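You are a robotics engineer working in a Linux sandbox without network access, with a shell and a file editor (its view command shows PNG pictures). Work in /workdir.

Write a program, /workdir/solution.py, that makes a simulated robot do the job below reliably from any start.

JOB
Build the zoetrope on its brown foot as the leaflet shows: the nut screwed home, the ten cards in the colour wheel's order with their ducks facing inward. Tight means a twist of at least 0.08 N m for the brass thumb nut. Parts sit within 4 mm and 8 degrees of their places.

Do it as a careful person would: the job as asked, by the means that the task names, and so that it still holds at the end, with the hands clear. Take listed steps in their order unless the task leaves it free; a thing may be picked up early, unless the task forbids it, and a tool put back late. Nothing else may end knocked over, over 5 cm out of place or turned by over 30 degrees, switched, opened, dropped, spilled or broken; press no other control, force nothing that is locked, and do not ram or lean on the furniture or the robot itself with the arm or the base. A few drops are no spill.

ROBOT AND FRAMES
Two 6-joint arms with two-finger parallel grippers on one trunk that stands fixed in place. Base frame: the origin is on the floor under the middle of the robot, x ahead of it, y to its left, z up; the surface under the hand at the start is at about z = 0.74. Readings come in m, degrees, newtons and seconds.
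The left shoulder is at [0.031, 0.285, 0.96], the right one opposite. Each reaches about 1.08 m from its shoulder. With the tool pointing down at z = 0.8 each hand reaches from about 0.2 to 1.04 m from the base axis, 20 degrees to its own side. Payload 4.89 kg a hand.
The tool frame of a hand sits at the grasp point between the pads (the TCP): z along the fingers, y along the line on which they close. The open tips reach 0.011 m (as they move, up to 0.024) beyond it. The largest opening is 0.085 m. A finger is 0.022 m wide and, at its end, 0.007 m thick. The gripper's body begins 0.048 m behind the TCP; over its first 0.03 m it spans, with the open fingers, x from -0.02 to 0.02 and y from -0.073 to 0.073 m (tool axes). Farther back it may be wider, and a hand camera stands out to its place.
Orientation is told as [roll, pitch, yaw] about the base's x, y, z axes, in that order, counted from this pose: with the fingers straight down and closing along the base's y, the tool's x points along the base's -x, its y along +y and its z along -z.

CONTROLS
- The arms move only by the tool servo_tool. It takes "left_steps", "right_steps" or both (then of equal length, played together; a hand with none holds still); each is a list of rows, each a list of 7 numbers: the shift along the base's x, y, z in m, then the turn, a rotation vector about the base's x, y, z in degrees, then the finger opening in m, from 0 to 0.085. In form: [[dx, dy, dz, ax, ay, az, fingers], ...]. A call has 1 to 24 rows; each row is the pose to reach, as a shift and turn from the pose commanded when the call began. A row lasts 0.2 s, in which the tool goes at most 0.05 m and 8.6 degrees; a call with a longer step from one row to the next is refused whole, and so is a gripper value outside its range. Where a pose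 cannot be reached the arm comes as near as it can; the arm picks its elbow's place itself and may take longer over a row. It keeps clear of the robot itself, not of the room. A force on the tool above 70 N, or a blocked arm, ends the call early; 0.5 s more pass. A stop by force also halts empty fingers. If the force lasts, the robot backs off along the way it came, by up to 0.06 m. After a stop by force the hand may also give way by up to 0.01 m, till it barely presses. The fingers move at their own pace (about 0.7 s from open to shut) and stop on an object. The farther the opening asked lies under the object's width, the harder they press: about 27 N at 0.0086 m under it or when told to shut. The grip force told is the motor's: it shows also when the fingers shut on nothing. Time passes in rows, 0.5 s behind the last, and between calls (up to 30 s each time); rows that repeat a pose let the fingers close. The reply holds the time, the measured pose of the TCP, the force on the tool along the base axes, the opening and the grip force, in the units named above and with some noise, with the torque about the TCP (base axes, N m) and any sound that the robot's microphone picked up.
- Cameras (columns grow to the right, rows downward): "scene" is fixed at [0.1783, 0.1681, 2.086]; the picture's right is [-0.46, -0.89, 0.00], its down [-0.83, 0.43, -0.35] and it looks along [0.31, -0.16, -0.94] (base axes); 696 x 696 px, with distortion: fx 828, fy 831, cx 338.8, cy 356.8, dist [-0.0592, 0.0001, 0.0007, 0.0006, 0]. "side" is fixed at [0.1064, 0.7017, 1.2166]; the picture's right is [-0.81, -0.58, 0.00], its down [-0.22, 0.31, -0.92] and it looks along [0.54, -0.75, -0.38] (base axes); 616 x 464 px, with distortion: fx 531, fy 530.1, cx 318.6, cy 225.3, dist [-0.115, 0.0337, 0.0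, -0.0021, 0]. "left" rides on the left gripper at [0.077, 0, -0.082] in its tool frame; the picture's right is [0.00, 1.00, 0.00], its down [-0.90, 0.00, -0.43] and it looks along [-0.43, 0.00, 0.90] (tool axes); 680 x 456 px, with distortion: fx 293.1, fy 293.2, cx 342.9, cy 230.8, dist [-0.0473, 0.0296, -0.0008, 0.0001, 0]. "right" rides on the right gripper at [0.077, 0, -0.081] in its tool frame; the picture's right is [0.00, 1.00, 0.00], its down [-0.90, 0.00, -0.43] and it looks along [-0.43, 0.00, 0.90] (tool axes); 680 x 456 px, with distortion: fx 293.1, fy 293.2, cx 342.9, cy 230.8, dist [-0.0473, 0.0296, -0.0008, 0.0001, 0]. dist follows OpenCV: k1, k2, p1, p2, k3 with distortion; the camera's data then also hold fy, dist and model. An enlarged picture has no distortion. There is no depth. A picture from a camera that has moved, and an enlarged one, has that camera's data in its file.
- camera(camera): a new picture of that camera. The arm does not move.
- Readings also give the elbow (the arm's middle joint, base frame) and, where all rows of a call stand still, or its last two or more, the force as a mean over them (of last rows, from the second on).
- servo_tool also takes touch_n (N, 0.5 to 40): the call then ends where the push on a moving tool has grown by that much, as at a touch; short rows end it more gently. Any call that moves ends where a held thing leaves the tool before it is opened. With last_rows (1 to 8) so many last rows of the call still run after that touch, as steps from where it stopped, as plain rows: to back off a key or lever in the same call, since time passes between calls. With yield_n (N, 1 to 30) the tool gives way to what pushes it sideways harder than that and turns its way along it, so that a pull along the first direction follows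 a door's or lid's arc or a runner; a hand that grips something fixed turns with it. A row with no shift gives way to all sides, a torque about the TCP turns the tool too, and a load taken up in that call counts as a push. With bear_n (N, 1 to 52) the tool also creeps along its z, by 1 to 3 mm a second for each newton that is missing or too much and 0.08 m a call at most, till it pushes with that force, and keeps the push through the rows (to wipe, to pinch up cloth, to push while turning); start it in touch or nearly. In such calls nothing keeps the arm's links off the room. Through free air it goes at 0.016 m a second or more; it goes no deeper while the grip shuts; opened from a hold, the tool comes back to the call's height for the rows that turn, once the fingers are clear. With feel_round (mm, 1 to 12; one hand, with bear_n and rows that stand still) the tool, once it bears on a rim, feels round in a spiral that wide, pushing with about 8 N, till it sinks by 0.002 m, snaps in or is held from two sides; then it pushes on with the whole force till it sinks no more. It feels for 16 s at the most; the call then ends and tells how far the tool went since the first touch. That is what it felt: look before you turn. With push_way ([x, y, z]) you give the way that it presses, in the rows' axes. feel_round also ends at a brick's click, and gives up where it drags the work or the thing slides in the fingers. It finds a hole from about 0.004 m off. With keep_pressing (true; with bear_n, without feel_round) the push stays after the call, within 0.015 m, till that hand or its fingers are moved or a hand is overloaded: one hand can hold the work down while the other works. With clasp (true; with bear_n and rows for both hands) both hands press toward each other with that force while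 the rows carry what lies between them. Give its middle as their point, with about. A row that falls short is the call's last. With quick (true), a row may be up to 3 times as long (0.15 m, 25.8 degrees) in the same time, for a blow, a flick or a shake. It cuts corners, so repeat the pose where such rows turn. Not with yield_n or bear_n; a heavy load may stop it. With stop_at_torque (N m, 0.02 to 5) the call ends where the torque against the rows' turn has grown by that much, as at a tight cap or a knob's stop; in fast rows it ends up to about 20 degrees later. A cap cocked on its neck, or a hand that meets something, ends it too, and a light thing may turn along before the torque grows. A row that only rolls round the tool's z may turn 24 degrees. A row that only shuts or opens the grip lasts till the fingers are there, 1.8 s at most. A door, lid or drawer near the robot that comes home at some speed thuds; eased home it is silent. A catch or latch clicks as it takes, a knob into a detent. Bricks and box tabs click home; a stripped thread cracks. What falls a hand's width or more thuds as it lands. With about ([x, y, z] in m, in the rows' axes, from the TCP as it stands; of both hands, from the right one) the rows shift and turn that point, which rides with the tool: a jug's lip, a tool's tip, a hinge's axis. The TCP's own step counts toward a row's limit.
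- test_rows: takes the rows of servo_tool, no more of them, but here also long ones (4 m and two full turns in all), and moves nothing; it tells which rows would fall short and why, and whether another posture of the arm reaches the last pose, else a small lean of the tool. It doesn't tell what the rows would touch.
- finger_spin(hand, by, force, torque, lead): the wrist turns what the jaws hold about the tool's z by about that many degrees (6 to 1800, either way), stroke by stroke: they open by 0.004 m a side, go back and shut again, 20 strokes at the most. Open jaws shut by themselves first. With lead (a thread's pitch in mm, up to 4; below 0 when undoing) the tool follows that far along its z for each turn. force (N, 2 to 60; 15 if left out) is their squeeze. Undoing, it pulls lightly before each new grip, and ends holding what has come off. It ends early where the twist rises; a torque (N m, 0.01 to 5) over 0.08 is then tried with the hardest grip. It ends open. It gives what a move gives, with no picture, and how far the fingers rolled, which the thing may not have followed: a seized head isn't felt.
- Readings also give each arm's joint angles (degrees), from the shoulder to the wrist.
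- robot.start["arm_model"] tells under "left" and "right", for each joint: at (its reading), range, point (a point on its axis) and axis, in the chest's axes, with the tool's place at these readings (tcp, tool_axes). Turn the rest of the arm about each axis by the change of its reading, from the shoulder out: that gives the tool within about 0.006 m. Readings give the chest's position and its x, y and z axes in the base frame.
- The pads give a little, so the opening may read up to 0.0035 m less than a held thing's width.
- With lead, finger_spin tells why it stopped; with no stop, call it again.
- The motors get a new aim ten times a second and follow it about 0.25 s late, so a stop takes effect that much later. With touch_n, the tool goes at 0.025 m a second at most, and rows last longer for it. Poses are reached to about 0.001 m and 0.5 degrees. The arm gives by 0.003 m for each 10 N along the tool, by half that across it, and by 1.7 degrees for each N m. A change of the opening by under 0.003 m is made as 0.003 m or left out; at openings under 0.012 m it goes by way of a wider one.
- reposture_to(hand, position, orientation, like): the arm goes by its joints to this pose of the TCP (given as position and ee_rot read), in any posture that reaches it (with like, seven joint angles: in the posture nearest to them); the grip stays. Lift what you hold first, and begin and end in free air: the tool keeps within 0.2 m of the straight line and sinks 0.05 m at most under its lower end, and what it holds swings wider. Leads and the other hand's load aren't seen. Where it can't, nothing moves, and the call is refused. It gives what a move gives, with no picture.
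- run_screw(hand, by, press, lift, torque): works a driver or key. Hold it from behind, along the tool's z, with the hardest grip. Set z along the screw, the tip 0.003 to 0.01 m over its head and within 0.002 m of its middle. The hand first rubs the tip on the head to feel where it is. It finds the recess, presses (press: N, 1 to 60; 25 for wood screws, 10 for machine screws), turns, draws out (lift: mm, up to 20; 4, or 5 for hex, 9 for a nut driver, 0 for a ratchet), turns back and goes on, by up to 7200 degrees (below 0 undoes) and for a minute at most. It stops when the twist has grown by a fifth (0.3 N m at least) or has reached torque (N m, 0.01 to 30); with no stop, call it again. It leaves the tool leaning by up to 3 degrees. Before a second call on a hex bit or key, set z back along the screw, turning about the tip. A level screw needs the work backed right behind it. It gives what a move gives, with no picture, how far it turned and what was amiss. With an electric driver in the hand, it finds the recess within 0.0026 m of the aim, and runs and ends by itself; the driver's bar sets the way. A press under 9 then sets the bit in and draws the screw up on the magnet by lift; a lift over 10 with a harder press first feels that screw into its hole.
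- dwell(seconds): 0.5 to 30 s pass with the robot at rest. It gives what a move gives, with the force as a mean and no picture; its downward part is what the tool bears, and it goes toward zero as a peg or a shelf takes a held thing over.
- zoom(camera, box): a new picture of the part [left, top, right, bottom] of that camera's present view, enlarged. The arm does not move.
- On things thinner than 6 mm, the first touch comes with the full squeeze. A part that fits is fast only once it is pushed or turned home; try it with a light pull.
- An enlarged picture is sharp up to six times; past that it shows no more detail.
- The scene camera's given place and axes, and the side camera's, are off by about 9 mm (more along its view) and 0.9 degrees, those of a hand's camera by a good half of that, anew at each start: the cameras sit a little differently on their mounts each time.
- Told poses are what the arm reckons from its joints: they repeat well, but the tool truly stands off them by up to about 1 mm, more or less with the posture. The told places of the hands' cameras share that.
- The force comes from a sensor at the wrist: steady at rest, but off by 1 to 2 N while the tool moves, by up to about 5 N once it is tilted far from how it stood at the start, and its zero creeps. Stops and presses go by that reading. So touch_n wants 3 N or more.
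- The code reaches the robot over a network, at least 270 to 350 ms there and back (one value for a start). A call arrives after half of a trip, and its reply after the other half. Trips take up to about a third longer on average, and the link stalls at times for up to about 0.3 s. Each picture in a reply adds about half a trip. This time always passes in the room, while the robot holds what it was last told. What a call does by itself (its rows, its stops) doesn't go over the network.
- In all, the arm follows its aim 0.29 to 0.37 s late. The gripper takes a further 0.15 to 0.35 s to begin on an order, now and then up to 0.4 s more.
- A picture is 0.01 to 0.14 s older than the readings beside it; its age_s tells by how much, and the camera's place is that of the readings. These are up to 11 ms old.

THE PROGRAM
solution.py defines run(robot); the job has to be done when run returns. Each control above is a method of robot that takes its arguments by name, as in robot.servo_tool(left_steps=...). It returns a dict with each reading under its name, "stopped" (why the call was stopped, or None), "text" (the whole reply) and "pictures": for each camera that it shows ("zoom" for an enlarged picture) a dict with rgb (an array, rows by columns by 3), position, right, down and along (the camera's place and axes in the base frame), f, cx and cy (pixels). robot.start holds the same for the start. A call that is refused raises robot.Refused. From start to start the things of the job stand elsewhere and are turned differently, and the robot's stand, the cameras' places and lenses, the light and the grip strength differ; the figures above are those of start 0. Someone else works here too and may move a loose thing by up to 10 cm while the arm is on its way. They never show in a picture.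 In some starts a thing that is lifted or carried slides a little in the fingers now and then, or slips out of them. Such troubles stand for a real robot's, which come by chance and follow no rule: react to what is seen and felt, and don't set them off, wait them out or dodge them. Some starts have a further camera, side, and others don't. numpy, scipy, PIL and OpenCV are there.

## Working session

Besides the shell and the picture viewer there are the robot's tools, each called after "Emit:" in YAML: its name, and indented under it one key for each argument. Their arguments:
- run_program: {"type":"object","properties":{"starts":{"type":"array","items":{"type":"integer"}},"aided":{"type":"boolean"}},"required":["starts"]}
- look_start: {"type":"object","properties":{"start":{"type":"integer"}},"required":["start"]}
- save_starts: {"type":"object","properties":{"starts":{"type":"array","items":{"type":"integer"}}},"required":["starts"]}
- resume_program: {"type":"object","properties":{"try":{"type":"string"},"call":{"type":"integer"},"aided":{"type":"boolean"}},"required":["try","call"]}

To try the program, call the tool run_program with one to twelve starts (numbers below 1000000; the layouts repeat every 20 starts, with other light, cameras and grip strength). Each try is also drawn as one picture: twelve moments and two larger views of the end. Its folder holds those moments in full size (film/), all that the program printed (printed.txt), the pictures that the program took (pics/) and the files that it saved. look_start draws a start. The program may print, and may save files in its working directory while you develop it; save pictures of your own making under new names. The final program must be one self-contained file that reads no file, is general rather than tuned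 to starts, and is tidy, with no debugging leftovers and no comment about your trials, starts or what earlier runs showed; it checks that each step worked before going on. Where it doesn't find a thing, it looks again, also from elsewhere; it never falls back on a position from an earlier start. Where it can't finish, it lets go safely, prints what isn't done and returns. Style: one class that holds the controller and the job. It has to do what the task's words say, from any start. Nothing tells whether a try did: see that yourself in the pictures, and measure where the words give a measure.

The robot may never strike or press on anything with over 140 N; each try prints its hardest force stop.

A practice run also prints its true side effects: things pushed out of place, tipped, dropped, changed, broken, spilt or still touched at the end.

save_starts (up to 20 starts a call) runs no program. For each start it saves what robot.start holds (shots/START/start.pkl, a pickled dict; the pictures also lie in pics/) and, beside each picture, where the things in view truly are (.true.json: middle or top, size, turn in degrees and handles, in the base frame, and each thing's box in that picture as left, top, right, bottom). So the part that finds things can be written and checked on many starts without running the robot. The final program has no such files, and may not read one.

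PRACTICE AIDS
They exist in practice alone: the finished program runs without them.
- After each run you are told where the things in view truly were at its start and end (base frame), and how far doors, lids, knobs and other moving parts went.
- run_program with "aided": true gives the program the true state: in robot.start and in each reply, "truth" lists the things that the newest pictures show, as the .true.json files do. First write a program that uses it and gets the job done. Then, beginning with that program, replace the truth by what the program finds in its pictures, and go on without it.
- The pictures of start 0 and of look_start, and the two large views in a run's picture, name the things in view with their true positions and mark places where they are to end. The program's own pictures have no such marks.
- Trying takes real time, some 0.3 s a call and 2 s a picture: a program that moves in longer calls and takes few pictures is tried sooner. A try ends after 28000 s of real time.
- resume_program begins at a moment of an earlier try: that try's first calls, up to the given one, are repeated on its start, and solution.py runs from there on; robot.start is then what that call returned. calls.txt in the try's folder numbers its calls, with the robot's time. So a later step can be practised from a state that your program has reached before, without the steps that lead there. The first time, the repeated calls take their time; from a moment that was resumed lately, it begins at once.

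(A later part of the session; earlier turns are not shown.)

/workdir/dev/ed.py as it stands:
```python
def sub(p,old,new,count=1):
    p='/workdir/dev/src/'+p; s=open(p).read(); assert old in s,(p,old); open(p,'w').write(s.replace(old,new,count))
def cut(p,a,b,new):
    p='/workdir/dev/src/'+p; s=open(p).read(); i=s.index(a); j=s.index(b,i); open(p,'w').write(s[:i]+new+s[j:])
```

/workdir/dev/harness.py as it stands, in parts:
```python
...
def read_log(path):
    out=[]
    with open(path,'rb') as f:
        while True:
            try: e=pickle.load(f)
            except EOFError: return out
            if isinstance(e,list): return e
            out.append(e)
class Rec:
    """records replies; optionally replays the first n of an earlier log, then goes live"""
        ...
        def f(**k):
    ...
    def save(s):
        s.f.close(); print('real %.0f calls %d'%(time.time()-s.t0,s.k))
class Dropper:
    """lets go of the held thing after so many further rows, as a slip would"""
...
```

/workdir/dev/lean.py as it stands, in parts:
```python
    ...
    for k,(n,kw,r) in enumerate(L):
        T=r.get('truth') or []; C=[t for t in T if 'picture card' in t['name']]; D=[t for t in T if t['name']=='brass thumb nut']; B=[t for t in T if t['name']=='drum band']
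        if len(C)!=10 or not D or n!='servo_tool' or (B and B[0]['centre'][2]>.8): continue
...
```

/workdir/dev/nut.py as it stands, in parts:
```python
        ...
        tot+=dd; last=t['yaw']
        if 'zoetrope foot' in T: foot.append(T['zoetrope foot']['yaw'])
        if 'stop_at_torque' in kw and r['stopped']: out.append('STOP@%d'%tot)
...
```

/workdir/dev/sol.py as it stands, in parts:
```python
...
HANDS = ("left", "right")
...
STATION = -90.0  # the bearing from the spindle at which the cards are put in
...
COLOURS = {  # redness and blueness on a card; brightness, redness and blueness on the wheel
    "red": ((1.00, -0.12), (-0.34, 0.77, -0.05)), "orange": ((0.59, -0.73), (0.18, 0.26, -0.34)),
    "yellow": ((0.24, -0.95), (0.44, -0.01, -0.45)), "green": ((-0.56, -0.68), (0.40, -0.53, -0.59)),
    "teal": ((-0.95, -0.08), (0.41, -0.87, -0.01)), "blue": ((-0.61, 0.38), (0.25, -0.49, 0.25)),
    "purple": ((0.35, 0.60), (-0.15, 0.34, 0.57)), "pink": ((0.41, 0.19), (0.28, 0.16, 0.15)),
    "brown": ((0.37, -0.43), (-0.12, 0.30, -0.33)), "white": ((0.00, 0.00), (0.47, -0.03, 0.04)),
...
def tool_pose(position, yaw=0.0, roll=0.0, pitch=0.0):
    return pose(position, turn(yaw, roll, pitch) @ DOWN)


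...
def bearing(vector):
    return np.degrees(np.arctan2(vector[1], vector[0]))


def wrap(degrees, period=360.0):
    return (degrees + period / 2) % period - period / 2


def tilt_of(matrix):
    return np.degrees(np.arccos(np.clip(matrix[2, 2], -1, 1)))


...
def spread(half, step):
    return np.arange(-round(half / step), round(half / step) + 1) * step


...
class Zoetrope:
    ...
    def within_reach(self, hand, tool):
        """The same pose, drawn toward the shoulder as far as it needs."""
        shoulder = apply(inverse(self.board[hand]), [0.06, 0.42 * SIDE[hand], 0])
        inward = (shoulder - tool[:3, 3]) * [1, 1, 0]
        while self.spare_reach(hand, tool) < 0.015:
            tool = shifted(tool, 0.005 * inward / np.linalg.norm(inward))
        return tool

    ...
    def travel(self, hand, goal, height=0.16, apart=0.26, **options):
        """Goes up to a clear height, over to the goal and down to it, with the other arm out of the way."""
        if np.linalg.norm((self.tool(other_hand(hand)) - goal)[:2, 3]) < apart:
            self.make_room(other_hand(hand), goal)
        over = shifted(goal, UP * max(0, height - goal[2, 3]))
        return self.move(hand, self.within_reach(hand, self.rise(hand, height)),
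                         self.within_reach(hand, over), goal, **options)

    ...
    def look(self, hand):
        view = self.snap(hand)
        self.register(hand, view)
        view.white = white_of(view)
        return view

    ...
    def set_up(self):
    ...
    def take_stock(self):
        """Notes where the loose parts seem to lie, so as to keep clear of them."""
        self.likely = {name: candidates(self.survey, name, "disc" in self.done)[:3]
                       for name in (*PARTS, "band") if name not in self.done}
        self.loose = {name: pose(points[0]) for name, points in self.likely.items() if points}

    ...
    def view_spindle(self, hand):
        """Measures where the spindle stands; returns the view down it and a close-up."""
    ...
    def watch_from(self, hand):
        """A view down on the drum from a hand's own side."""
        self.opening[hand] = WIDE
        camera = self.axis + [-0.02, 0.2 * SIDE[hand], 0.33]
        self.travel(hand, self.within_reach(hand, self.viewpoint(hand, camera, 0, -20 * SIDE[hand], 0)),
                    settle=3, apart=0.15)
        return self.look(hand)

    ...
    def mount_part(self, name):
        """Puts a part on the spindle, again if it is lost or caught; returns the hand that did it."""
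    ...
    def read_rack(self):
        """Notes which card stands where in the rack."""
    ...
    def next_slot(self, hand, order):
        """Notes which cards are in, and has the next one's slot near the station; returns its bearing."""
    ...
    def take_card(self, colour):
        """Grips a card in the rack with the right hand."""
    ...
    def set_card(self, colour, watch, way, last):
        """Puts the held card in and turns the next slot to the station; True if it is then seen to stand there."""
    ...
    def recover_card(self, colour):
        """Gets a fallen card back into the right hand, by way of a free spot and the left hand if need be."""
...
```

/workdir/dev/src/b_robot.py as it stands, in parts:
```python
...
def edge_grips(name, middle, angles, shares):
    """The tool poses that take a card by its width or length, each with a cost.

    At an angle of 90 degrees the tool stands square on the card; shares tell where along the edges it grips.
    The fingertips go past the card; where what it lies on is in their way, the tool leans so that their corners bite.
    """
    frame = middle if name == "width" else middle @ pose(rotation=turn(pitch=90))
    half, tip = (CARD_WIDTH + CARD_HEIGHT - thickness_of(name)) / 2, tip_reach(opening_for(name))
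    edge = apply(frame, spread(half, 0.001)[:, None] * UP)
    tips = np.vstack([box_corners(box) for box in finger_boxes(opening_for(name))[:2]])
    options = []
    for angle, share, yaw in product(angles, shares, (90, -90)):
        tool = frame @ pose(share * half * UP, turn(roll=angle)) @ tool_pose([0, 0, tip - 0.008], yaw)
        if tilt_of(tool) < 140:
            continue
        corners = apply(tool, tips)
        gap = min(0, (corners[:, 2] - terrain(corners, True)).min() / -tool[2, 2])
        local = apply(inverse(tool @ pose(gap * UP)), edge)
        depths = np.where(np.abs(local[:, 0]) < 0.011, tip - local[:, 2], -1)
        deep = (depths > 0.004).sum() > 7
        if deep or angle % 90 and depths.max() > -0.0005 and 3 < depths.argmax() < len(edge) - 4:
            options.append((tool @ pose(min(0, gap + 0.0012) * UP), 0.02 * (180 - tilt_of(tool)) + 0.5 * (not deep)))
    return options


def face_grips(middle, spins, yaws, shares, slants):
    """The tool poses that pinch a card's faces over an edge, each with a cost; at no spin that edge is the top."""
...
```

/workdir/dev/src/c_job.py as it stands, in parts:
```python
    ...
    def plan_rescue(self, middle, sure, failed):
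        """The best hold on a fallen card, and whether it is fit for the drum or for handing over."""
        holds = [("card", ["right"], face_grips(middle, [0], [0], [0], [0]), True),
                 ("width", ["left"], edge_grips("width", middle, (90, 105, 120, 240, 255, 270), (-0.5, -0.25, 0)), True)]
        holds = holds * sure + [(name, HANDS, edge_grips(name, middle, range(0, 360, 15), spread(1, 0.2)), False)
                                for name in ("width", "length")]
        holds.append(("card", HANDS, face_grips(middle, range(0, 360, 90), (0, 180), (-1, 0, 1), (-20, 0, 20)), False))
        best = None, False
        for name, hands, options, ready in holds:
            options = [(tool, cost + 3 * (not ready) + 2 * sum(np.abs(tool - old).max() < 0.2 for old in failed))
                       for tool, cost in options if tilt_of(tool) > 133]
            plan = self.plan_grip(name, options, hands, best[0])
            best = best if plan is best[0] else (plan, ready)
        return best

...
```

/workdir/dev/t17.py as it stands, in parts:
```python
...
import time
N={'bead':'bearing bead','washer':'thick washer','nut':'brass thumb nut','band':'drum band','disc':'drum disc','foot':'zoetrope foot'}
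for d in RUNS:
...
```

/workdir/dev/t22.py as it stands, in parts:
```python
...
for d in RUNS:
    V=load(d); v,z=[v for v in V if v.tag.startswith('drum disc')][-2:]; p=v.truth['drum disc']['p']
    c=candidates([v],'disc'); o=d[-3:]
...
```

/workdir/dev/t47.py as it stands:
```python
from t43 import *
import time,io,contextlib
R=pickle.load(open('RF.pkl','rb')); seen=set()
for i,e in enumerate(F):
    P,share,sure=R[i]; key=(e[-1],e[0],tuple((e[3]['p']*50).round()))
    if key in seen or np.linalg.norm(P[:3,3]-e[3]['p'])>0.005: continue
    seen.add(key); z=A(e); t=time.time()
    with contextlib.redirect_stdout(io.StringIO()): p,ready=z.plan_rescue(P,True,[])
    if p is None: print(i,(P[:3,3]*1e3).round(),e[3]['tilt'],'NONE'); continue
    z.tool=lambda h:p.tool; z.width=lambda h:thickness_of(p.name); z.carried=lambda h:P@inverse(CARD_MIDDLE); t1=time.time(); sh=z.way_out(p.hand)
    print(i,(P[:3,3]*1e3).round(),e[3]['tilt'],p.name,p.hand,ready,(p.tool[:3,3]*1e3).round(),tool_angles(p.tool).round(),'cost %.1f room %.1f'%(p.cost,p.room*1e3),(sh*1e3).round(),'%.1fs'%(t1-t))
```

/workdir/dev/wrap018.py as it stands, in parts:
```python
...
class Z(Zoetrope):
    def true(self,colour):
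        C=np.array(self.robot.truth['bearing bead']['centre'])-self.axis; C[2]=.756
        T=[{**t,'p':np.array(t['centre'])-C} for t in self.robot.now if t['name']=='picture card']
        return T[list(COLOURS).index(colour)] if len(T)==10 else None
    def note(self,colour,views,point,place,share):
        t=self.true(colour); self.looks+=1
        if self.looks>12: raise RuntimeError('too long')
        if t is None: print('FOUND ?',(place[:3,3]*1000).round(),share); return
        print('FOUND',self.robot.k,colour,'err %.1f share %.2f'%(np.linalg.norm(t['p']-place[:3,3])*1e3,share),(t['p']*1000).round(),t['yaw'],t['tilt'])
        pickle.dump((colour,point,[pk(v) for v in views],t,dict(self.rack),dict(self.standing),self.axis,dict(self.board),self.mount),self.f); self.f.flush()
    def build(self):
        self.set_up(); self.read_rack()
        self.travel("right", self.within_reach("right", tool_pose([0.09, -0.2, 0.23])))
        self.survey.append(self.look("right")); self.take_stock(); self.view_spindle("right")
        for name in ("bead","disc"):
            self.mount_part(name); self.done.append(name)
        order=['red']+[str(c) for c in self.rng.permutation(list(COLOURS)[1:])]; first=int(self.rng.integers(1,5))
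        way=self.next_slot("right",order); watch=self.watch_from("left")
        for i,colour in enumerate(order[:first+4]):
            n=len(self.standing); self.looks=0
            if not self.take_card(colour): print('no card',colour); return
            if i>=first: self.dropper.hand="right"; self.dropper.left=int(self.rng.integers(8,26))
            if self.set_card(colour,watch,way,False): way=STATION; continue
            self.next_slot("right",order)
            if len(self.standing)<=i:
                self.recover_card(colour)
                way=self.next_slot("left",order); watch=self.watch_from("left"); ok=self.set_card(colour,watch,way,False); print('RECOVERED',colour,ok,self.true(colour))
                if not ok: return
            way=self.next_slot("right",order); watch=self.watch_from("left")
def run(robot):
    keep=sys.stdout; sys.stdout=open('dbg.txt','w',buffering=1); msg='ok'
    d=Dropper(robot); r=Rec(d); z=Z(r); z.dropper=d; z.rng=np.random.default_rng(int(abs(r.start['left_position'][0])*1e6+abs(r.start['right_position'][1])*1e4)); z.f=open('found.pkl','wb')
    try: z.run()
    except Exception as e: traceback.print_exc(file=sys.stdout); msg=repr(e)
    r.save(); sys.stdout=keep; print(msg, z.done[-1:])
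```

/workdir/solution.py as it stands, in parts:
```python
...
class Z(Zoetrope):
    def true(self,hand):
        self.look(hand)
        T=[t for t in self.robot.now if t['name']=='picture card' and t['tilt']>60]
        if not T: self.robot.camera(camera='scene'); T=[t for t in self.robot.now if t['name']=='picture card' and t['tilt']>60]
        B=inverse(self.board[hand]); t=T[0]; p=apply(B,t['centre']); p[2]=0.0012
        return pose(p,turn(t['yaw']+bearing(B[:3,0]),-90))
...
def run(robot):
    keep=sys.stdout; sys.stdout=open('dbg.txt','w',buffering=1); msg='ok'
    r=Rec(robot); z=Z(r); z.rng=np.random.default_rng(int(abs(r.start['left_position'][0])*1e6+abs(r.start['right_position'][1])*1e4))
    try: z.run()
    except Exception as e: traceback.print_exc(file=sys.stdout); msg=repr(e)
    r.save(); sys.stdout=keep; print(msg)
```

```bash
cd /workdir/dev; python - <<'E'
from ed import *
sub('c_job.py','''        holds = [("card", ["right"], face_grips(middle, [0], [0], [0], [0]), True),
                 ("width", ["left"], edge_grips("width", middle, (90, 105, 120, 240, 255, 270), (-0.5, -0.25, 0)), True)]
        holds = holds * sure + [(name, HANDS, edge_grips(name, middle, range(0, 360, 15), spread(1, 0.2)), False)
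                                for name in ("width", "length")]''','''        holds = [("card", ["right"], face_grips(middle, [0], [0], [0], [0]), True),
                 ("width", ["left"], edge_grips("width", middle, (90, 105, 120, 240, 255, 270), (-0.5, -0.25, 0)), True)]
        holds = holds * sure + [(name, HANDS, edge_grips(name, middle, range(0, 360, 5), spread(1.04, 0.08)), False)
                                for name in ("width", "length")]''')
sub('b_robot.py','''        deep = (depths > 0.004).sum() > 7
        if deep or angle % 90 and depths.max()''','''        deep = (depths > 0.004).sum() > 4
        if deep or abs(wrap(angle, 90)) > 12 and depths.max()''')
sub('b_robot.py','if tilt_of(tool) < 140:','if tilt_of(tool) < 133:')
E
./build.sh; python t47.py 2>&1 | sed 's/  */ /g'
```

```text
0 [-58. -81. 34.] 10 width right False [-58. -91. 23.] [ 90. -0. -14.] cost 6.6 room 1.9 [-42. -15. 22.] 7.2s
2 [-117. 175. 2.] 90 width left True [-133. 192. 23.] [-46. 0. -15.] cost 0.3 room 28.0 [ 0. 0. 22.] 0.9s
4 [ -59. -115. 17.] 66 width right False [-59. -95. 23.] [ 90. 0. -11.] cost 6.2 room 2.0 [ 0. 0. 22.] 6.1s
6 [-14. -59. 3.] 90 length right False [ -8. -64. 16.] [139. -0. -26.] cost 12.1 room 0.5 [60. 0. 22.] 1.9s
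11 [-15. -75. 7.] 98 length right False [ -8. -79. 22.] [-44. -11. 45.] cost 7.7 room 1.9 [ 28. -10. 22.] 3.1s
12 [-103. -235. 40.] 3 card right True [-105. -235. 74.] [90. -4. -0.] cost -0.1 room 25.7 [ 0. 0. 22.] 0.9s
14 [ -90. -115. 17.] 109 width left True [ -83. -119. 41.] [-63. -10. -4.] cost 4.1 room 2.1 [-45. 0. 22.] 4.3s
18 [-59. -80. 33.] 5 card right True [-59. -77. 83.] [-0. -4. -0.] cost 3.6 room 2.4 [-15. -26. 22.] 3.2s
20 [-115. 174. 3.] 90 width left True [-132. 191. 23.] [-46. 0. -15.] cost 0.3 room 27.9 [ 0. 0. 22.] 0.9s
22 [ -67. -237. 18.] 90 width right False [ -62. -238. 40.] [-10. 1. -15.] cost 3.1 room 14.5 [ 0. 0. 22.] 1.8s
24 [ -7. -87. 18.] 90 card right False [ 27. -87. 44.] [ 1. 1. 20.] cost 3.9 room 11.9 [ 0. 0. 22.] 6.2s
26 [-121. 177. 5.] 90 width left True [-121. 177. 21.] [-35. -0. 0.] cost -0.5 room 30.8 [ 0. 0. 22.] 1.2s
28 [ -25. -144. 40.] 2 card right True [ -24. -144. 74.] [90. 2. -0.] cost 0.2 room 27.3 [ 0. 0. 22.] 0.9s
30 [-58. -81. 34.] 8 width right False [-57. -97. 24.] [ 90. 0. -21.] cost 4.6 room 7.8 [ -3. -15. 22.] 6.4s
32 [-124. 183. 3.] 90 width left True [-120. 179. 23.] [-45. 0. 15.] cost 0.4 room 27.9 [ 0. 0. 22.] 1.0s
34 [-122. 113. 2.] 90 width left True [-117. 109. 24.] [-45. -1. 15.] cost 1.4 room 9.3 [ 0. 0. 22.] 0.9s
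36 [-137. -212. 11.] 107 width right False [-146. -211. 23.] [-7. 2. -2.] cost 2.5 room 14.0 [11. 10. 22.] 1.3s
38 [ -61. -116. 18.] 65 width right False [-61. -95. 23.] [ 91. -1. -10.] cost 6.1 room 2.3 [ 0. 0. 22.] 6.2s
40 [ -60. -115. 17.] 65 width right False [-60. -95. 23.] [ 90. 0. -11.] cost 6.3 room 2.0 [ 0. 0. 22.] 5.5s
42 [ -95. -130. 18.] 90 length right False [-102. -134. 32.] [34. 1. 21.] cost 5.3 room 6.3 [14. -5. 22.] 6.2s
44 [-116. -85. 18.] 90 card right False [-150. -83. 39.] [ 1. -5. -20.] cost 4.1 room 10.8 [0. 0. 8.] 7.3s
46 [-127. 182. 3.] 90 width left True [-122. 179. 24.] [-29. 1. 15.] cost 0.3 room 27.7 [ 0. 0. 22.] 0.9s
48 [-115. 192. 3.] 90 width left True [-117. 187. 24.] [-107. 1. 15.] cost 0.5 room 28.0 [ 0. 0. 22.] 0.9s
50 [ -60. -115. 17.] 66 width right False [-60. -95. 23.] [ 90. 0. -11.] cost 6.7 room 1.8 [ 0. 0. 22.] 5.3s
52 [ -52. -154. 18.] 90 length right False [ -63. -154. 30.] [ 0. -0. 12.] cost 5.4 room 4.9 [ 0. 0. 22.] 4.4s
56 [ -74. -169. 18.] 90 length right False [ -81. -169. 31.] [ 0. 1. 12.] cost 5.3 room 5.4 [15. 0. 22.] 4.4s
58 [ -70. -184. 18.] 90 length right False [ -55. -185. 30.] [ -0. 0. -14.] cost 3.3 room 12.3 [ 0. 0. 22.] 4.2s
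60 [ -93. -134. 18.] 90 length right False [ -96. -136. 32.] [35. 2. 16.] cost 4.9 room 7.4 [-3. 15. 22.] 5.8s
62 [ -61. -175. 18.] 90 width left True [ -85. -171. 40.] [ -9. -1. -15.] cost 1.4 room 18.0 [-14. -5. 22.] 0.9s
```

```bash
cd /workdir/runs; ls -d 0* | tr '\n' ' '; echo; grep -H 'left the tool' 00*/printed.txt 01[0-5]*/printed.txt 00*/dbg.txt 01[0-5]*/dbg.txt 2>/dev/null | grep -v SOUND | sed 's/STOP.*| tcp//' | cut -c1-170; cat ../dev/slides.py | head -20
```

```text
002_start0 003_start0 004_start0 004_start12 005_start0 006_start0 007_start0 008_start0 009_start0 010_start101 010_start102 010_start103 010_start104 010_start105 010_start108 010_start110 010_start112 010_start114 010_start116 010_start118 010_start119 011_start200 011_start205 011_start218 012_start221 012_start222 012_start223 012_start224 012_start226 012_start227 012_start228 012_start229 012_start230 012_start231 012_start233 012_start238 013_start301 013_start307 013_start308 013_start309 013_start316 013_start318 014_start320 014_start323 014_start326 014_start331 014_start334 015_start401 015_start407 015_start408 015_start409 015_start416 015_start418 016_start500 016_start503 016_start506 016_start511 017_start520 017_start523 017_start526 017_start531 018_start520 018_start523 018_start526 018_start531 019_start541 019_start547 020_start549 020_start552 020_start554 
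011_start205/printed.txt:[74 139s] l  [-103.1  180.9   65.5] [-20.9   0.   -0.2] F [0.2, -0.3, -0.9] w 0.0
011_start205/printed.txt:[118 216s] l  [146.6 123.9  43.5] [-14.7   0.3 -15.9] F [0.6, -0.7, -1.0] w 0.0
012_start229/dbg.txt:[98 184s] r  [-23.8 -22.7 139.5] [18.7 -0.1 -0.3] F [0.0, 0.1, -0.6] w 0.0
012_start229/dbg.txt:[225 467s] r  [  39.4 -164.3  159.7] [81.1 -0.5  0.2] F [0.3, -0.8, -0.1] w 0.0
013_start318/dbg.txt:[171 331s] r  [-60.2   1.  153.8] [15.  0. -0.] F [-0.6, -0.6, -0.7] w 0.0
015_start407/dbg.txt:[385 817s] r  [ -69.  -115.8  167.7] [19.  -1.5  0. ] F [0.3, -0.6, 0.1] w 0.0
015_start408/dbg.txt:[395 812s] r  [ -53.5 -102.6  167.2] [13.6 -2.1  0.3] F [-0.9, 0.6, 0.2] w 0.0
import sys; sys.path.insert(0,'/workdir/dev')
from harness import *
from scipy.spatial.transform import Rotation as R
for d in sys.argv[1:]:
    L=read_log(d+'/log.pkl'); ref={}; out=[]
    for k,(n,kw,r) in enumerate(L):
        if n!='servo_tool': continue
        h='left' if 'left_steps' in kw else 'right'; T=[t for t in r.get('truth') or [] if 'foot' not in t['name'] and 'board' not in t['name'] and 'centre' in t]
        if kw[h+'_steps'][-1][6]>0 or 'bear_n' in kw: ref.pop(h,None); continue
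        p=np.array(r[h+'_position']); M=R.from_euler('xyz',r[h+'_ee_rot'],degrees=True).as_matrix()
        if h not in ref:
            c=[t for t in T if 'band' in t['name'] and r[h+'_grip_width']<.005 and abs(np.linalg.norm((t['centre']-p)[:2])-.073)<.008 and abs(t['centre'][2]-p[2])<.035] or [min(T,key=lambda t:np.linalg.norm(t['centre']-p+[0,0,.025]))]
            ref[h]=(c[0]['name'],M.T@(c[0]['centre']-p),k,r['time_s'],p); continue
        name,o,k0,t0,p0=ref[h]; c=[M.T@(t['centre']-p) for t in T if t['name']==name]
        if not c: continue
        c=min(c,key=lambda x:np.linalg.norm(x-o))
        if np.linalg.norm(c-o)>.0028:
            out.append('%s call %d(+%d,%.0fs) %s%s'%(name.split()[-1],k,k-k0,r['time_s']-t0,((c-o)*1000).round().astype(int).tolist(),' LOST' if r[h+'_grip_width']<.001 else '')); ref[h]=(name,c,k0,t0,p0)
            if r[h+'_grip_width']<.001: ref[h]=('none',c,k0,t0,p0)
    print(d[-3:],'; '.join(out))
```

```bash
cd /workdir/dev; cp sol.py sol021.py; cat > wrap021.py <<'E'
import sys, traceback, pickle, copy
sys.path.insert(0,'/workdir/dev')
from sol021 import *
from harness import Rec, Dropper
np.set_printoptions(precision=4,suppress=True,linewidth=200,legacy='1.25')
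NAMES=dict(bead='bearing bead',disc='drum disc',washer='thick washer',nut='brass thumb nut',band='drum band')
def pk(v):
    v=copy.copy(v); v.rgb=v.rgb.astype(np.uint8); v.hidden=v.hidden.astype(np.uint8); return v
class Z(Zoetrope):
    def C(self):
        C=np.array(self.robot.truth['zoetrope foot']['centre'])-self.axis; C[2]=.756; return C
    def true(self,colour):
        T=[{**t,'p':np.array(t['centre'])-self.C()} for t in self.robot.now if t['name']==NAMES.get(colour,'picture card')]
        if colour in NAMES: return T[0] if T else None
        return T[list(COLOURS).index(colour)] if len(T)==10 else None
    def note(self,colour,views,point,place,share):
        t=self.true(colour); self.looks+=1
        if self.looks>14: raise RuntimeError('too long')
        if t is None: print('FOUND ?',(place[:3,3]*1000).round(),share); return
        print('FOUND',self.robot.k,colour,'err %.1f share %.2f'%(np.linalg.norm(t['p']-place[:3,3])*1e3,share),(t['p']*1000).round(),t['yaw'],t['tilt'])
        pickle.dump((colour,point,[pk(v) for v in views],t,dict(self.rack),dict(self.standing),self.axis,dict(self.board),self.mount),self.f); self.f.flush()
    def build(self):
        self.set_up(); self.read_rack()
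        self.travel("right", self.within_reach("right", tool_pose([0.09, -0.2, 0.23])))
        self.survey.append(self.look("right")); self.take_stock(); self.view_spindle("right")
        for name in ("bead","disc"):
            self.mount_part(name); self.done.append(name)
        order=['red']+[str(c) for c in self.rng.permutation(list(COLOURS)[1:])]; first=int(self.rng.integers(1,5))
        way=self.next_slot("right",order); watch=self.watch_from("left")
        for i,colour in enumerate(order[:first+4]):
            n=len(self.standing); self.looks=0
            if not self.take_card(colour): print('no card',colour); return
            if i>=first: self.dropper.hand="right"; self.dropper.left=int(self.rng.integers(8,26))
            if self.set_card(colour,watch,way,False): way=STATION; continue
            self.next_slot("right",order)
            if len(self.standing)<=i:
                self.recover_card(colour); self.view_spindle("left")
                way=self.next_slot("left",order); watch=self.watch_from("left"); ok=self.set_card(colour,watch,way,False); t=self.true(colour); print('RECOVERED',colour,ok,t and ((t['p']*1000).round(),t['tilt'],round(wrap(t['yaw']+90-bearing(t['p']-self.axis)))))
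                if not ok: return
            way=self.next_slot("right",order); watch=self.watch_from("left")
def run(robot):
    keep=sys.stdout; sys.stdout=open('dbg.txt','w',buffering=1); msg='ok'
    d=Dropper(robot); r=Rec(d); z=Z(r); z.dropper=d; z.rng=np.random.default_rng(int(abs(r.start['left_position'][0])*1e6+abs(r.start['right_position'][1])*1e4)); z.f=open('found.pkl','wb')
    try: z.run()
    except Exception as e: traceback.print_exc(file=sys.stdout); msg=repr(e)
    r.save(); sys.stdout=keep; print(msg, z.done[-1:])
E
cp wrap021.py ../solution.py; python - <<'E'
from harness import *
L=read_log('/workdir/runs/018_start520/log.pkl')
print([t['name'] for t in L[0][2]['truth']])
# finger force while holding
for d in ('015_start416','015_start418'):
    L=read_log(f'/workdir/runs/{d}/log.pkl'); f=[(r[h+'_finger_force'],r[h+'_grip_width'],k) for k,(n,kw,r) in enumerate(L) if n=='servo_tool' for h in ('left','right') if h+'_steps' in kw and kw[h+'_steps'][-1][6]==0]
    print(sorted(f)[:5])
E
```

```text
['bearing bead', 'drum disc', 'picture card', 'picture card', 'picture card', 'picture card', 'picture card', 'picture card', 'picture card', 'picture card', 'picture card', 'picture card', 'drum band', 'thick washer', 'brass thumb nut', 'zoetrope foot']
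[(28.0, 0.0, 529), (32.2, 0.0025, 242), (32.2, 0.0025, 329), (32.2, 0.0025, 470), (32.3, 0.0025, 468)]
[(21.3, 0.0023, 243), (21.4, 0.0023, 350), (21.5, 0.0023, 286), (21.5, 0.0023, 294), (21.6, 0.0023, 296)]
```

Emit:
run_program:
  starts: [560,563,566,571,573]
  aided: true

```text
start 560: the program ran to its end; ended at 1221 s after 570 calls; force stops 0; side effects: none; picture: runs/021_start560/film.png
truly, at the start (base frame, m): bearing bead middle [0.73, -0.04, 0.763], turned -109.0 degrees; drum disc middle [0.524, 0.173, 0.776], turned 31.0 degrees; picture card middle [0.73, -0.19, 0.796], turned -90.0 degrees; picture card middle [0.58, -0.31, 0.796], turned -90.0 degrees; picture card middle [0.73, -0.31, 0.796], turned -90.0 degrees; picture card middle [0.58, -0.19, 0.796], turned -90.0 degrees; picture card middle [0.655, -0.28, 0.796], turned -90.0 degrees; picture card middle [0.655, -0.16, 0.796], turned -90.0 degrees; picture card middle [0.73, -0.25, 0.796], turned -90.0 degrees; picture card middle [0.58, -0.25, 0.796], turned -90.0 degrees; picture card middle [0.655, -0.22, 0.796], turned -90.0 degrees; picture card middle [0.655, -0.34, 0.796], turned -90.0 degrees; drum band middle [0.791, 0.331, 0.768], turned -8.0 degrees; thick washer middle [0.786, -0.201, 0.76], turned -75.0 degrees; brass thumb nut middle [0.824, -0.012, 0.763], turned -144.0 degrees; zoetrope foot middle [0.62, -0.015, 0.807], turned -90.0 degrees
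truly, at the end (base frame, m): bearing bead middle [0.62, -0.014, 0.789], turned 3.0 degrees; drum disc middle [0.619, -0.014, 0.816], turned -108.0 degrees; picture card middle [0.58, 0.039, 0.836], turned 36.0 degrees; picture card middle [0.619, 0.052, 0.836], turned 0.0 degrees; picture card middle [0.621, -0.096, 0.792], turned -180.0 degrees; picture card middle [0.682, 0.006, 0.836], turned -72.0 degrees; picture card middle [0.655, -0.28, 0.796], turned -90.0 degrees; picture card middle [0.654, -0.159, 0.796], turned -90.0 degrees; picture card middle [0.682, -0.035, 0.836], turned -108.0 degrees; picture card middle [0.58, -0.25, 0.796], turned -90.0 degrees; picture card middle [0.657, 0.037, 0.836], turned -36.0 degrees; picture card middle [0.657, -0.066, 0.836], turned -144.0 degrees; drum band middle [0.791, 0.331, 0.768], turned -8.0 degrees; thick washer middle [0.786, -0.201, 0.76], turned -75.0 degrees; brass thumb nut middle [0.824, -0.012, 0.763], turned -144.0 degrees; orange t-shirt middle [0.694, 0.557, 0.778], its own corners (two of the hem, then the upper outer ends) [[0.65, 0.572, 0.745], [0.705, 0.575, 0.745], [0.793, 0.576, 0.745], [0.649, 0.506, 0.745]], the middle of its top edge [0.723, 0.555, 0.801], 19% lying open
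ok ['yellow']

start 563: the program ran to its end; ended at 627 s after 307 calls; force stops 0; side effects: none; picture: runs/021_start563/film.png
truly, at the start (base frame, m): bearing bead middle [0.911, 0.109, 0.763], turned -45.0 degrees; drum disc middle [0.71, 0.18, 0.776], turned -90.0 degrees; picture card middle [0.83, -0.19, 0.796], turned -90.0 degrees; picture card middle [0.68, -0.31, 0.796], turned -90.0 degrees; picture card middle [0.83, -0.31, 0.796], turned -90.0 degrees; picture card middle [0.68, -0.19, 0.796], turned -90.0 degrees; picture card middle [0.755, -0.28, 0.796], turned -90.0 degrees; picture card middle [0.755, -0.16, 0.796], turned -90.0 degrees; picture card middle [0.83, -0.25, 0.796], turned -90.0 degrees; picture card middle [0.68, -0.25, 0.796], turned -90.0 degrees; picture card middle [0.755, -0.22, 0.796], turned -90.0 degrees; picture card middle [0.755, -0.34, 0.796], turned -90.0 degrees; drum band middle [0.958, 0.313, 0.766], turned -32.0 degrees; thick washer middle [0.881, -0.217, 0.76], turned 27.0 degrees; brass thumb nut middle [0.841, 0.06, 0.763], turned 72.0 degrees; zoetrope foot middle [0.72, -0.015, 0.807], turned -90.0 degrees
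truly, at the end (base frame, m): bearing bead middle [0.72, -0.015, 0.789], turned -24.0 degrees; drum disc middle [0.72, -0.015, 0.816], turned 72.0 degrees; picture card middle [0.72, 0.051, 0.836], turned 0.0 degrees; picture card middle [0.784, -0.036, 0.836], turned -108.0 degrees; picture card middle [0.783, 0.005, 0.836], turned -72.0 degrees; picture card middle [0.759, 0.038, 0.836], turned -36.0 degrees; picture card middle [0.721, -0.099, 0.79], turned 180.0 degrees; picture card middle [0.757, -0.067, 0.836], turned -145.0 degrees; picture card middle [0.83, -0.25, 0.796], turned -90.0 degrees; picture card middle [0.68, -0.25, 0.796], turned -90.0 degrees; picture card middle [0.755, -0.22, 0.796], turned -90.0 degrees; picture card middle [0.755, -0.34, 0.796], turned -90.0 degrees; drum band middle [0.958, 0.313, 0.766], turned -32.0 degrees; thick washer middle [0.881, -0.217, 0.76], turned 27.0 degrees; brass thumb nut middle [0.841, 0.06, 0.763], turned 72.0 degrees; orange t-shirt middle [0.794, 0.557, 0.778], its own corners (two of the hem, then the upper outer ends) [[0.75, 0.572, 0.745], [0.805, 0.575, 0.745], [0.893, 0.576, 0.745], [0.749, 0.505, 0.745]], the middle of its top edge [0.824, 0.555, 0.801], 19% lying open
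ok ['teal']

start 566: the program ran to its end; ended at 990 s after 456 calls; force stops 0; side effects: none; picture: runs/021_start566/film.png
truly, at the start (base frame, m): bearing bead middle [0.721, -0.15, 0.763], turned 157.0 degrees; drum disc middle [0.577, 0.109, 0.776], turned 85.0 degrees; picture card middle [0.78, -0.24, 0.796], turned -90.0 degrees; picture card middle [0.63, -0.36, 0.796], turned -90.0 degrees; picture card middle [0.78, -0.36, 0.796], turned -90.0 degrees; picture card middle [0.63, -0.24, 0.796], turned -90.0 degrees; picture card middle [0.705, -0.33, 0.796], turned -90.0 degrees; picture card middle [0.705, -0.21, 0.796], turned -90.0 degrees; picture card middle [0.78, -0.3, 0.796], turned -90.0 degrees; picture card middle [0.63, -0.3, 0.796], turned -90.0 degrees; picture card middle [0.705, -0.27, 0.796], turned -90.0 degrees; picture card middle [0.705, -0.39, 0.796], turned -90.0 degrees; drum band middle [0.81, 0.235, 0.768], turned -90.0 degrees; thick washer middle [0.83, -0.177, 0.76], turned -102.0 degrees; brass thumb nut middle [0.843, 0.07, 0.763], turned -139.0 degrees; zoetrope foot middle [0.67, -0.065, 0.807], turned -90.0 degrees
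truly, at the end (base frame, m): bearing bead middle [0.67, -0.065, 0.789], turned 143.0 degrees; drum disc middle [0.669, -0.065, 0.816], turned -72.0 degrees; picture card middle [0.629, -0.01, 0.836], turned 36.0 degrees; picture card middle [0.63, -0.36, 0.796], turned -90.0 degrees; picture card middle [0.707, -0.116, 0.836], turned -144.0 degrees; picture card middle [0.63, -0.24, 0.796], turned -90.0 degrees; picture card middle [0.73, -0.084, 0.836], turned -108.0 degrees; picture card middle [0.704, -0.21, 0.796], turned -90.0 degrees; picture card middle [0.669, 0.001, 0.836], turned 1.0 degrees; picture card middle [0.73, -0.044, 0.836], turned -72.0 degrees; picture card middle [0.709, -0.009, 0.836], turned -36.0 degrees; picture card middle [0.705, -0.39, 0.796], turned -90.0 degrees; drum band middle [0.81, 0.235, 0.768], turned -90.0 degrees; thick washer middle [0.83, -0.177, 0.76], turned -102.0 degrees; brass thumb nut middle [0.843, 0.07, 0.763], turned -139.0 degrees; orange t-shirt middle [0.744, 0.507, 0.778], its own corners (two of the hem, then the upper outer ends) [[0.7, 0.522, 0.745], [0.755, 0.525, 0.745], [0.843, 0.526, 0.745], [0.699, 0.456, 0.745]], the middle of its top edge [0.773, 0.505, 0.801], 19% lying open
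ok ['yellow']

start 571: the program ran to its end; ended at 44 s after 23 calls; force stops 0; side effects: none; picture: runs/021_start571/film.png
truly, at the start (base frame, m): bearing bead middle [0.86, -0.144, 0.763], turned 127.0 degrees; drum disc middle [0.664, 0.172, 0.776], turned -175.0 degrees; picture card middle [0.83, -0.19, 0.796], turned -90.0 degrees; picture card middle [0.68, -0.31, 0.796], turned -90.0 degrees; picture card middle [0.83, -0.31, 0.796], turned -90.0 degrees; picture card middle [0.68, -0.19, 0.796], turned -90.0 degrees; picture card middle [0.755, -0.28, 0.796], turned -90.0 degrees; picture card middle [0.755, -0.16, 0.796], turned -90.0 degrees; picture card middle [0.83, -0.25, 0.796], turned -90.0 degrees; picture card middle [0.68, -0.25, 0.796], turned -90.0 degrees; picture card middle [0.755, -0.22, 0.796], turned -90.0 degrees; picture card middle [0.755, -0.34, 0.796], turned -90.0 degrees; drum band middle [0.928, 0.309, 0.768], turned 170.0 degrees; thick washer middle [0.836, 0.002, 0.76], turned -112.0 degrees; brass thumb nut middle [0.907, -0.224, 0.763], turned -112.0 degrees; zoetrope foot middle [0.72, -0.015, 0.807], turned -90.0 degrees
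truly, at the end (base frame, m): bearing bead middle [0.86, -0.144, 0.763], turned 127.0 degrees; drum disc middle [0.664, 0.172, 0.776], turned -175.0 degrees; picture card middle [0.83, -0.19, 0.796], turned -90.0 degrees; picture card middle [0.68, -0.31, 0.796], turned -90.0 degrees; picture card middle [0.83, -0.31, 0.796], turned -90.0 degrees; picture card middle [0.68, -0.19, 0.796], turned -90.0 degrees; picture card middle [0.755, -0.28, 0.796], turned -90.0 degrees; picture card middle [0.755, -0.16, 0.796], turned -90.0 degrees; picture card middle [0.83, -0.25, 0.796], turned -90.0 degrees; picture card middle [0.68, -0.25, 0.796], turned -90.0 degrees; picture card middle [0.755, -0.22, 0.796], turned -90.0 degrees; picture card middle [0.755, -0.34, 0.796], turned -90.0 degrees; drum band middle [0.928, 0.309, 0.768], turned 170.0 degrees; thick washer middle [0.836, 0.002, 0.76], turned -112.0 degrees; brass thumb nut middle [0.907, -0.224, 0.763], turned -112.0 degrees; orange t-shirt middle [0.794, 0.557, 0.778], its own corners (two of the hem, then the upper outer ends) [[0.75, 0.572, 0.745], [0.805, 0.575, 0.745], [0.893, 0.576, 0.745], [0.749, 0.506, 0.745]], the middle of its top edge [0.823, 0.555, 0.801], 19% lying open
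ok []

start 573: the program ran to its end; ended at 1172 s after 538 calls; force stops 0; side effects: none; picture: runs/021_start573/film.png
truly, at the start (base frame, m): bearing bead middle [0.711, -0.1, 0.763], turned -124.0 degrees; drum disc middle [0.54, 0.179, 0.776], turned 106.0 degrees; picture card middle [0.73, -0.19, 0.796], turned -90.0 degrees; picture card middle [0.58, -0.31, 0.796], turned -90.0 degrees; picture card middle [0.73, -0.31, 0.796], turned -90.0 degrees; picture card middle [0.58, -0.19, 0.796], turned -90.0 degrees; picture card middle [0.655, -0.28, 0.796], turned -90.0 degrees; picture card middle [0.655, -0.16, 0.796], turned -90.0 degrees; picture card middle [0.73, -0.25, 0.796], turned -90.0 degrees; picture card middle [0.58, -0.25, 0.796], turned -90.0 degrees; picture card middle [0.655, -0.22, 0.796], turned -90.0 degrees; picture card middle [0.655, -0.34, 0.796], turned -90.0 degrees; drum band middle [0.831, 0.292, 0.768], turned -92.0 degrees; thick washer middle [0.836, 0.112, 0.76], turned -178.0 degrees; brass thumb nut middle [0.772, -0.134, 0.763], turned 30.0 degrees; zoetrope foot middle [0.62, -0.015, 0.807], turned -90.0 degrees
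truly, at the end (base frame, m): bearing bead middle [0.62, -0.015, 0.789], turned -139.0 degrees; drum disc middle [0.62, -0.015, 0.816], turned -72.0 degrees; picture card middle [0.581, 0.039, 0.836], turned 36.0 degrees; picture card middle [0.681, -0.034, 0.836], turned -108.0 degrees; picture card middle [0.73, -0.31, 0.796], turned -90.0 degrees; picture card middle [0.659, 0.039, 0.836], turned -36.0 degrees; picture card middle [0.655, -0.28, 0.796], turned -90.0 degrees; picture card middle [0.683, 0.006, 0.836], turned -72.0 degrees; picture card middle [0.62, 0.052, 0.836], turned 0.0 degrees; picture card middle [0.58, -0.25, 0.796], turned -90.0 degrees; picture card middle [0.658, -0.066, 0.836], turned -144.0 degrees; picture card middle [0.655, -0.34, 0.796], turned -90.0 degrees; drum band middle [0.831, 0.292, 0.768], turned -92.0 degrees; thick washer middle [0.836, 0.112, 0.76], turned -178.0 degrees; brass thumb nut middle [0.772, -0.134, 0.763], turned 30.0 degrees; orange t-shirt middle [0.694, 0.557, 0.778], its own corners (two of the hem, then the upper outer ends) [[0.65, 0.572, 0.745], [0.705, 0.575, 0.745], [0.793, 0.576, 0.745], [0.649, 0.505, 0.745]], the middle of its top edge [0.724, 0.555, 0.801], 19% lying open
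ok ['brown']
```

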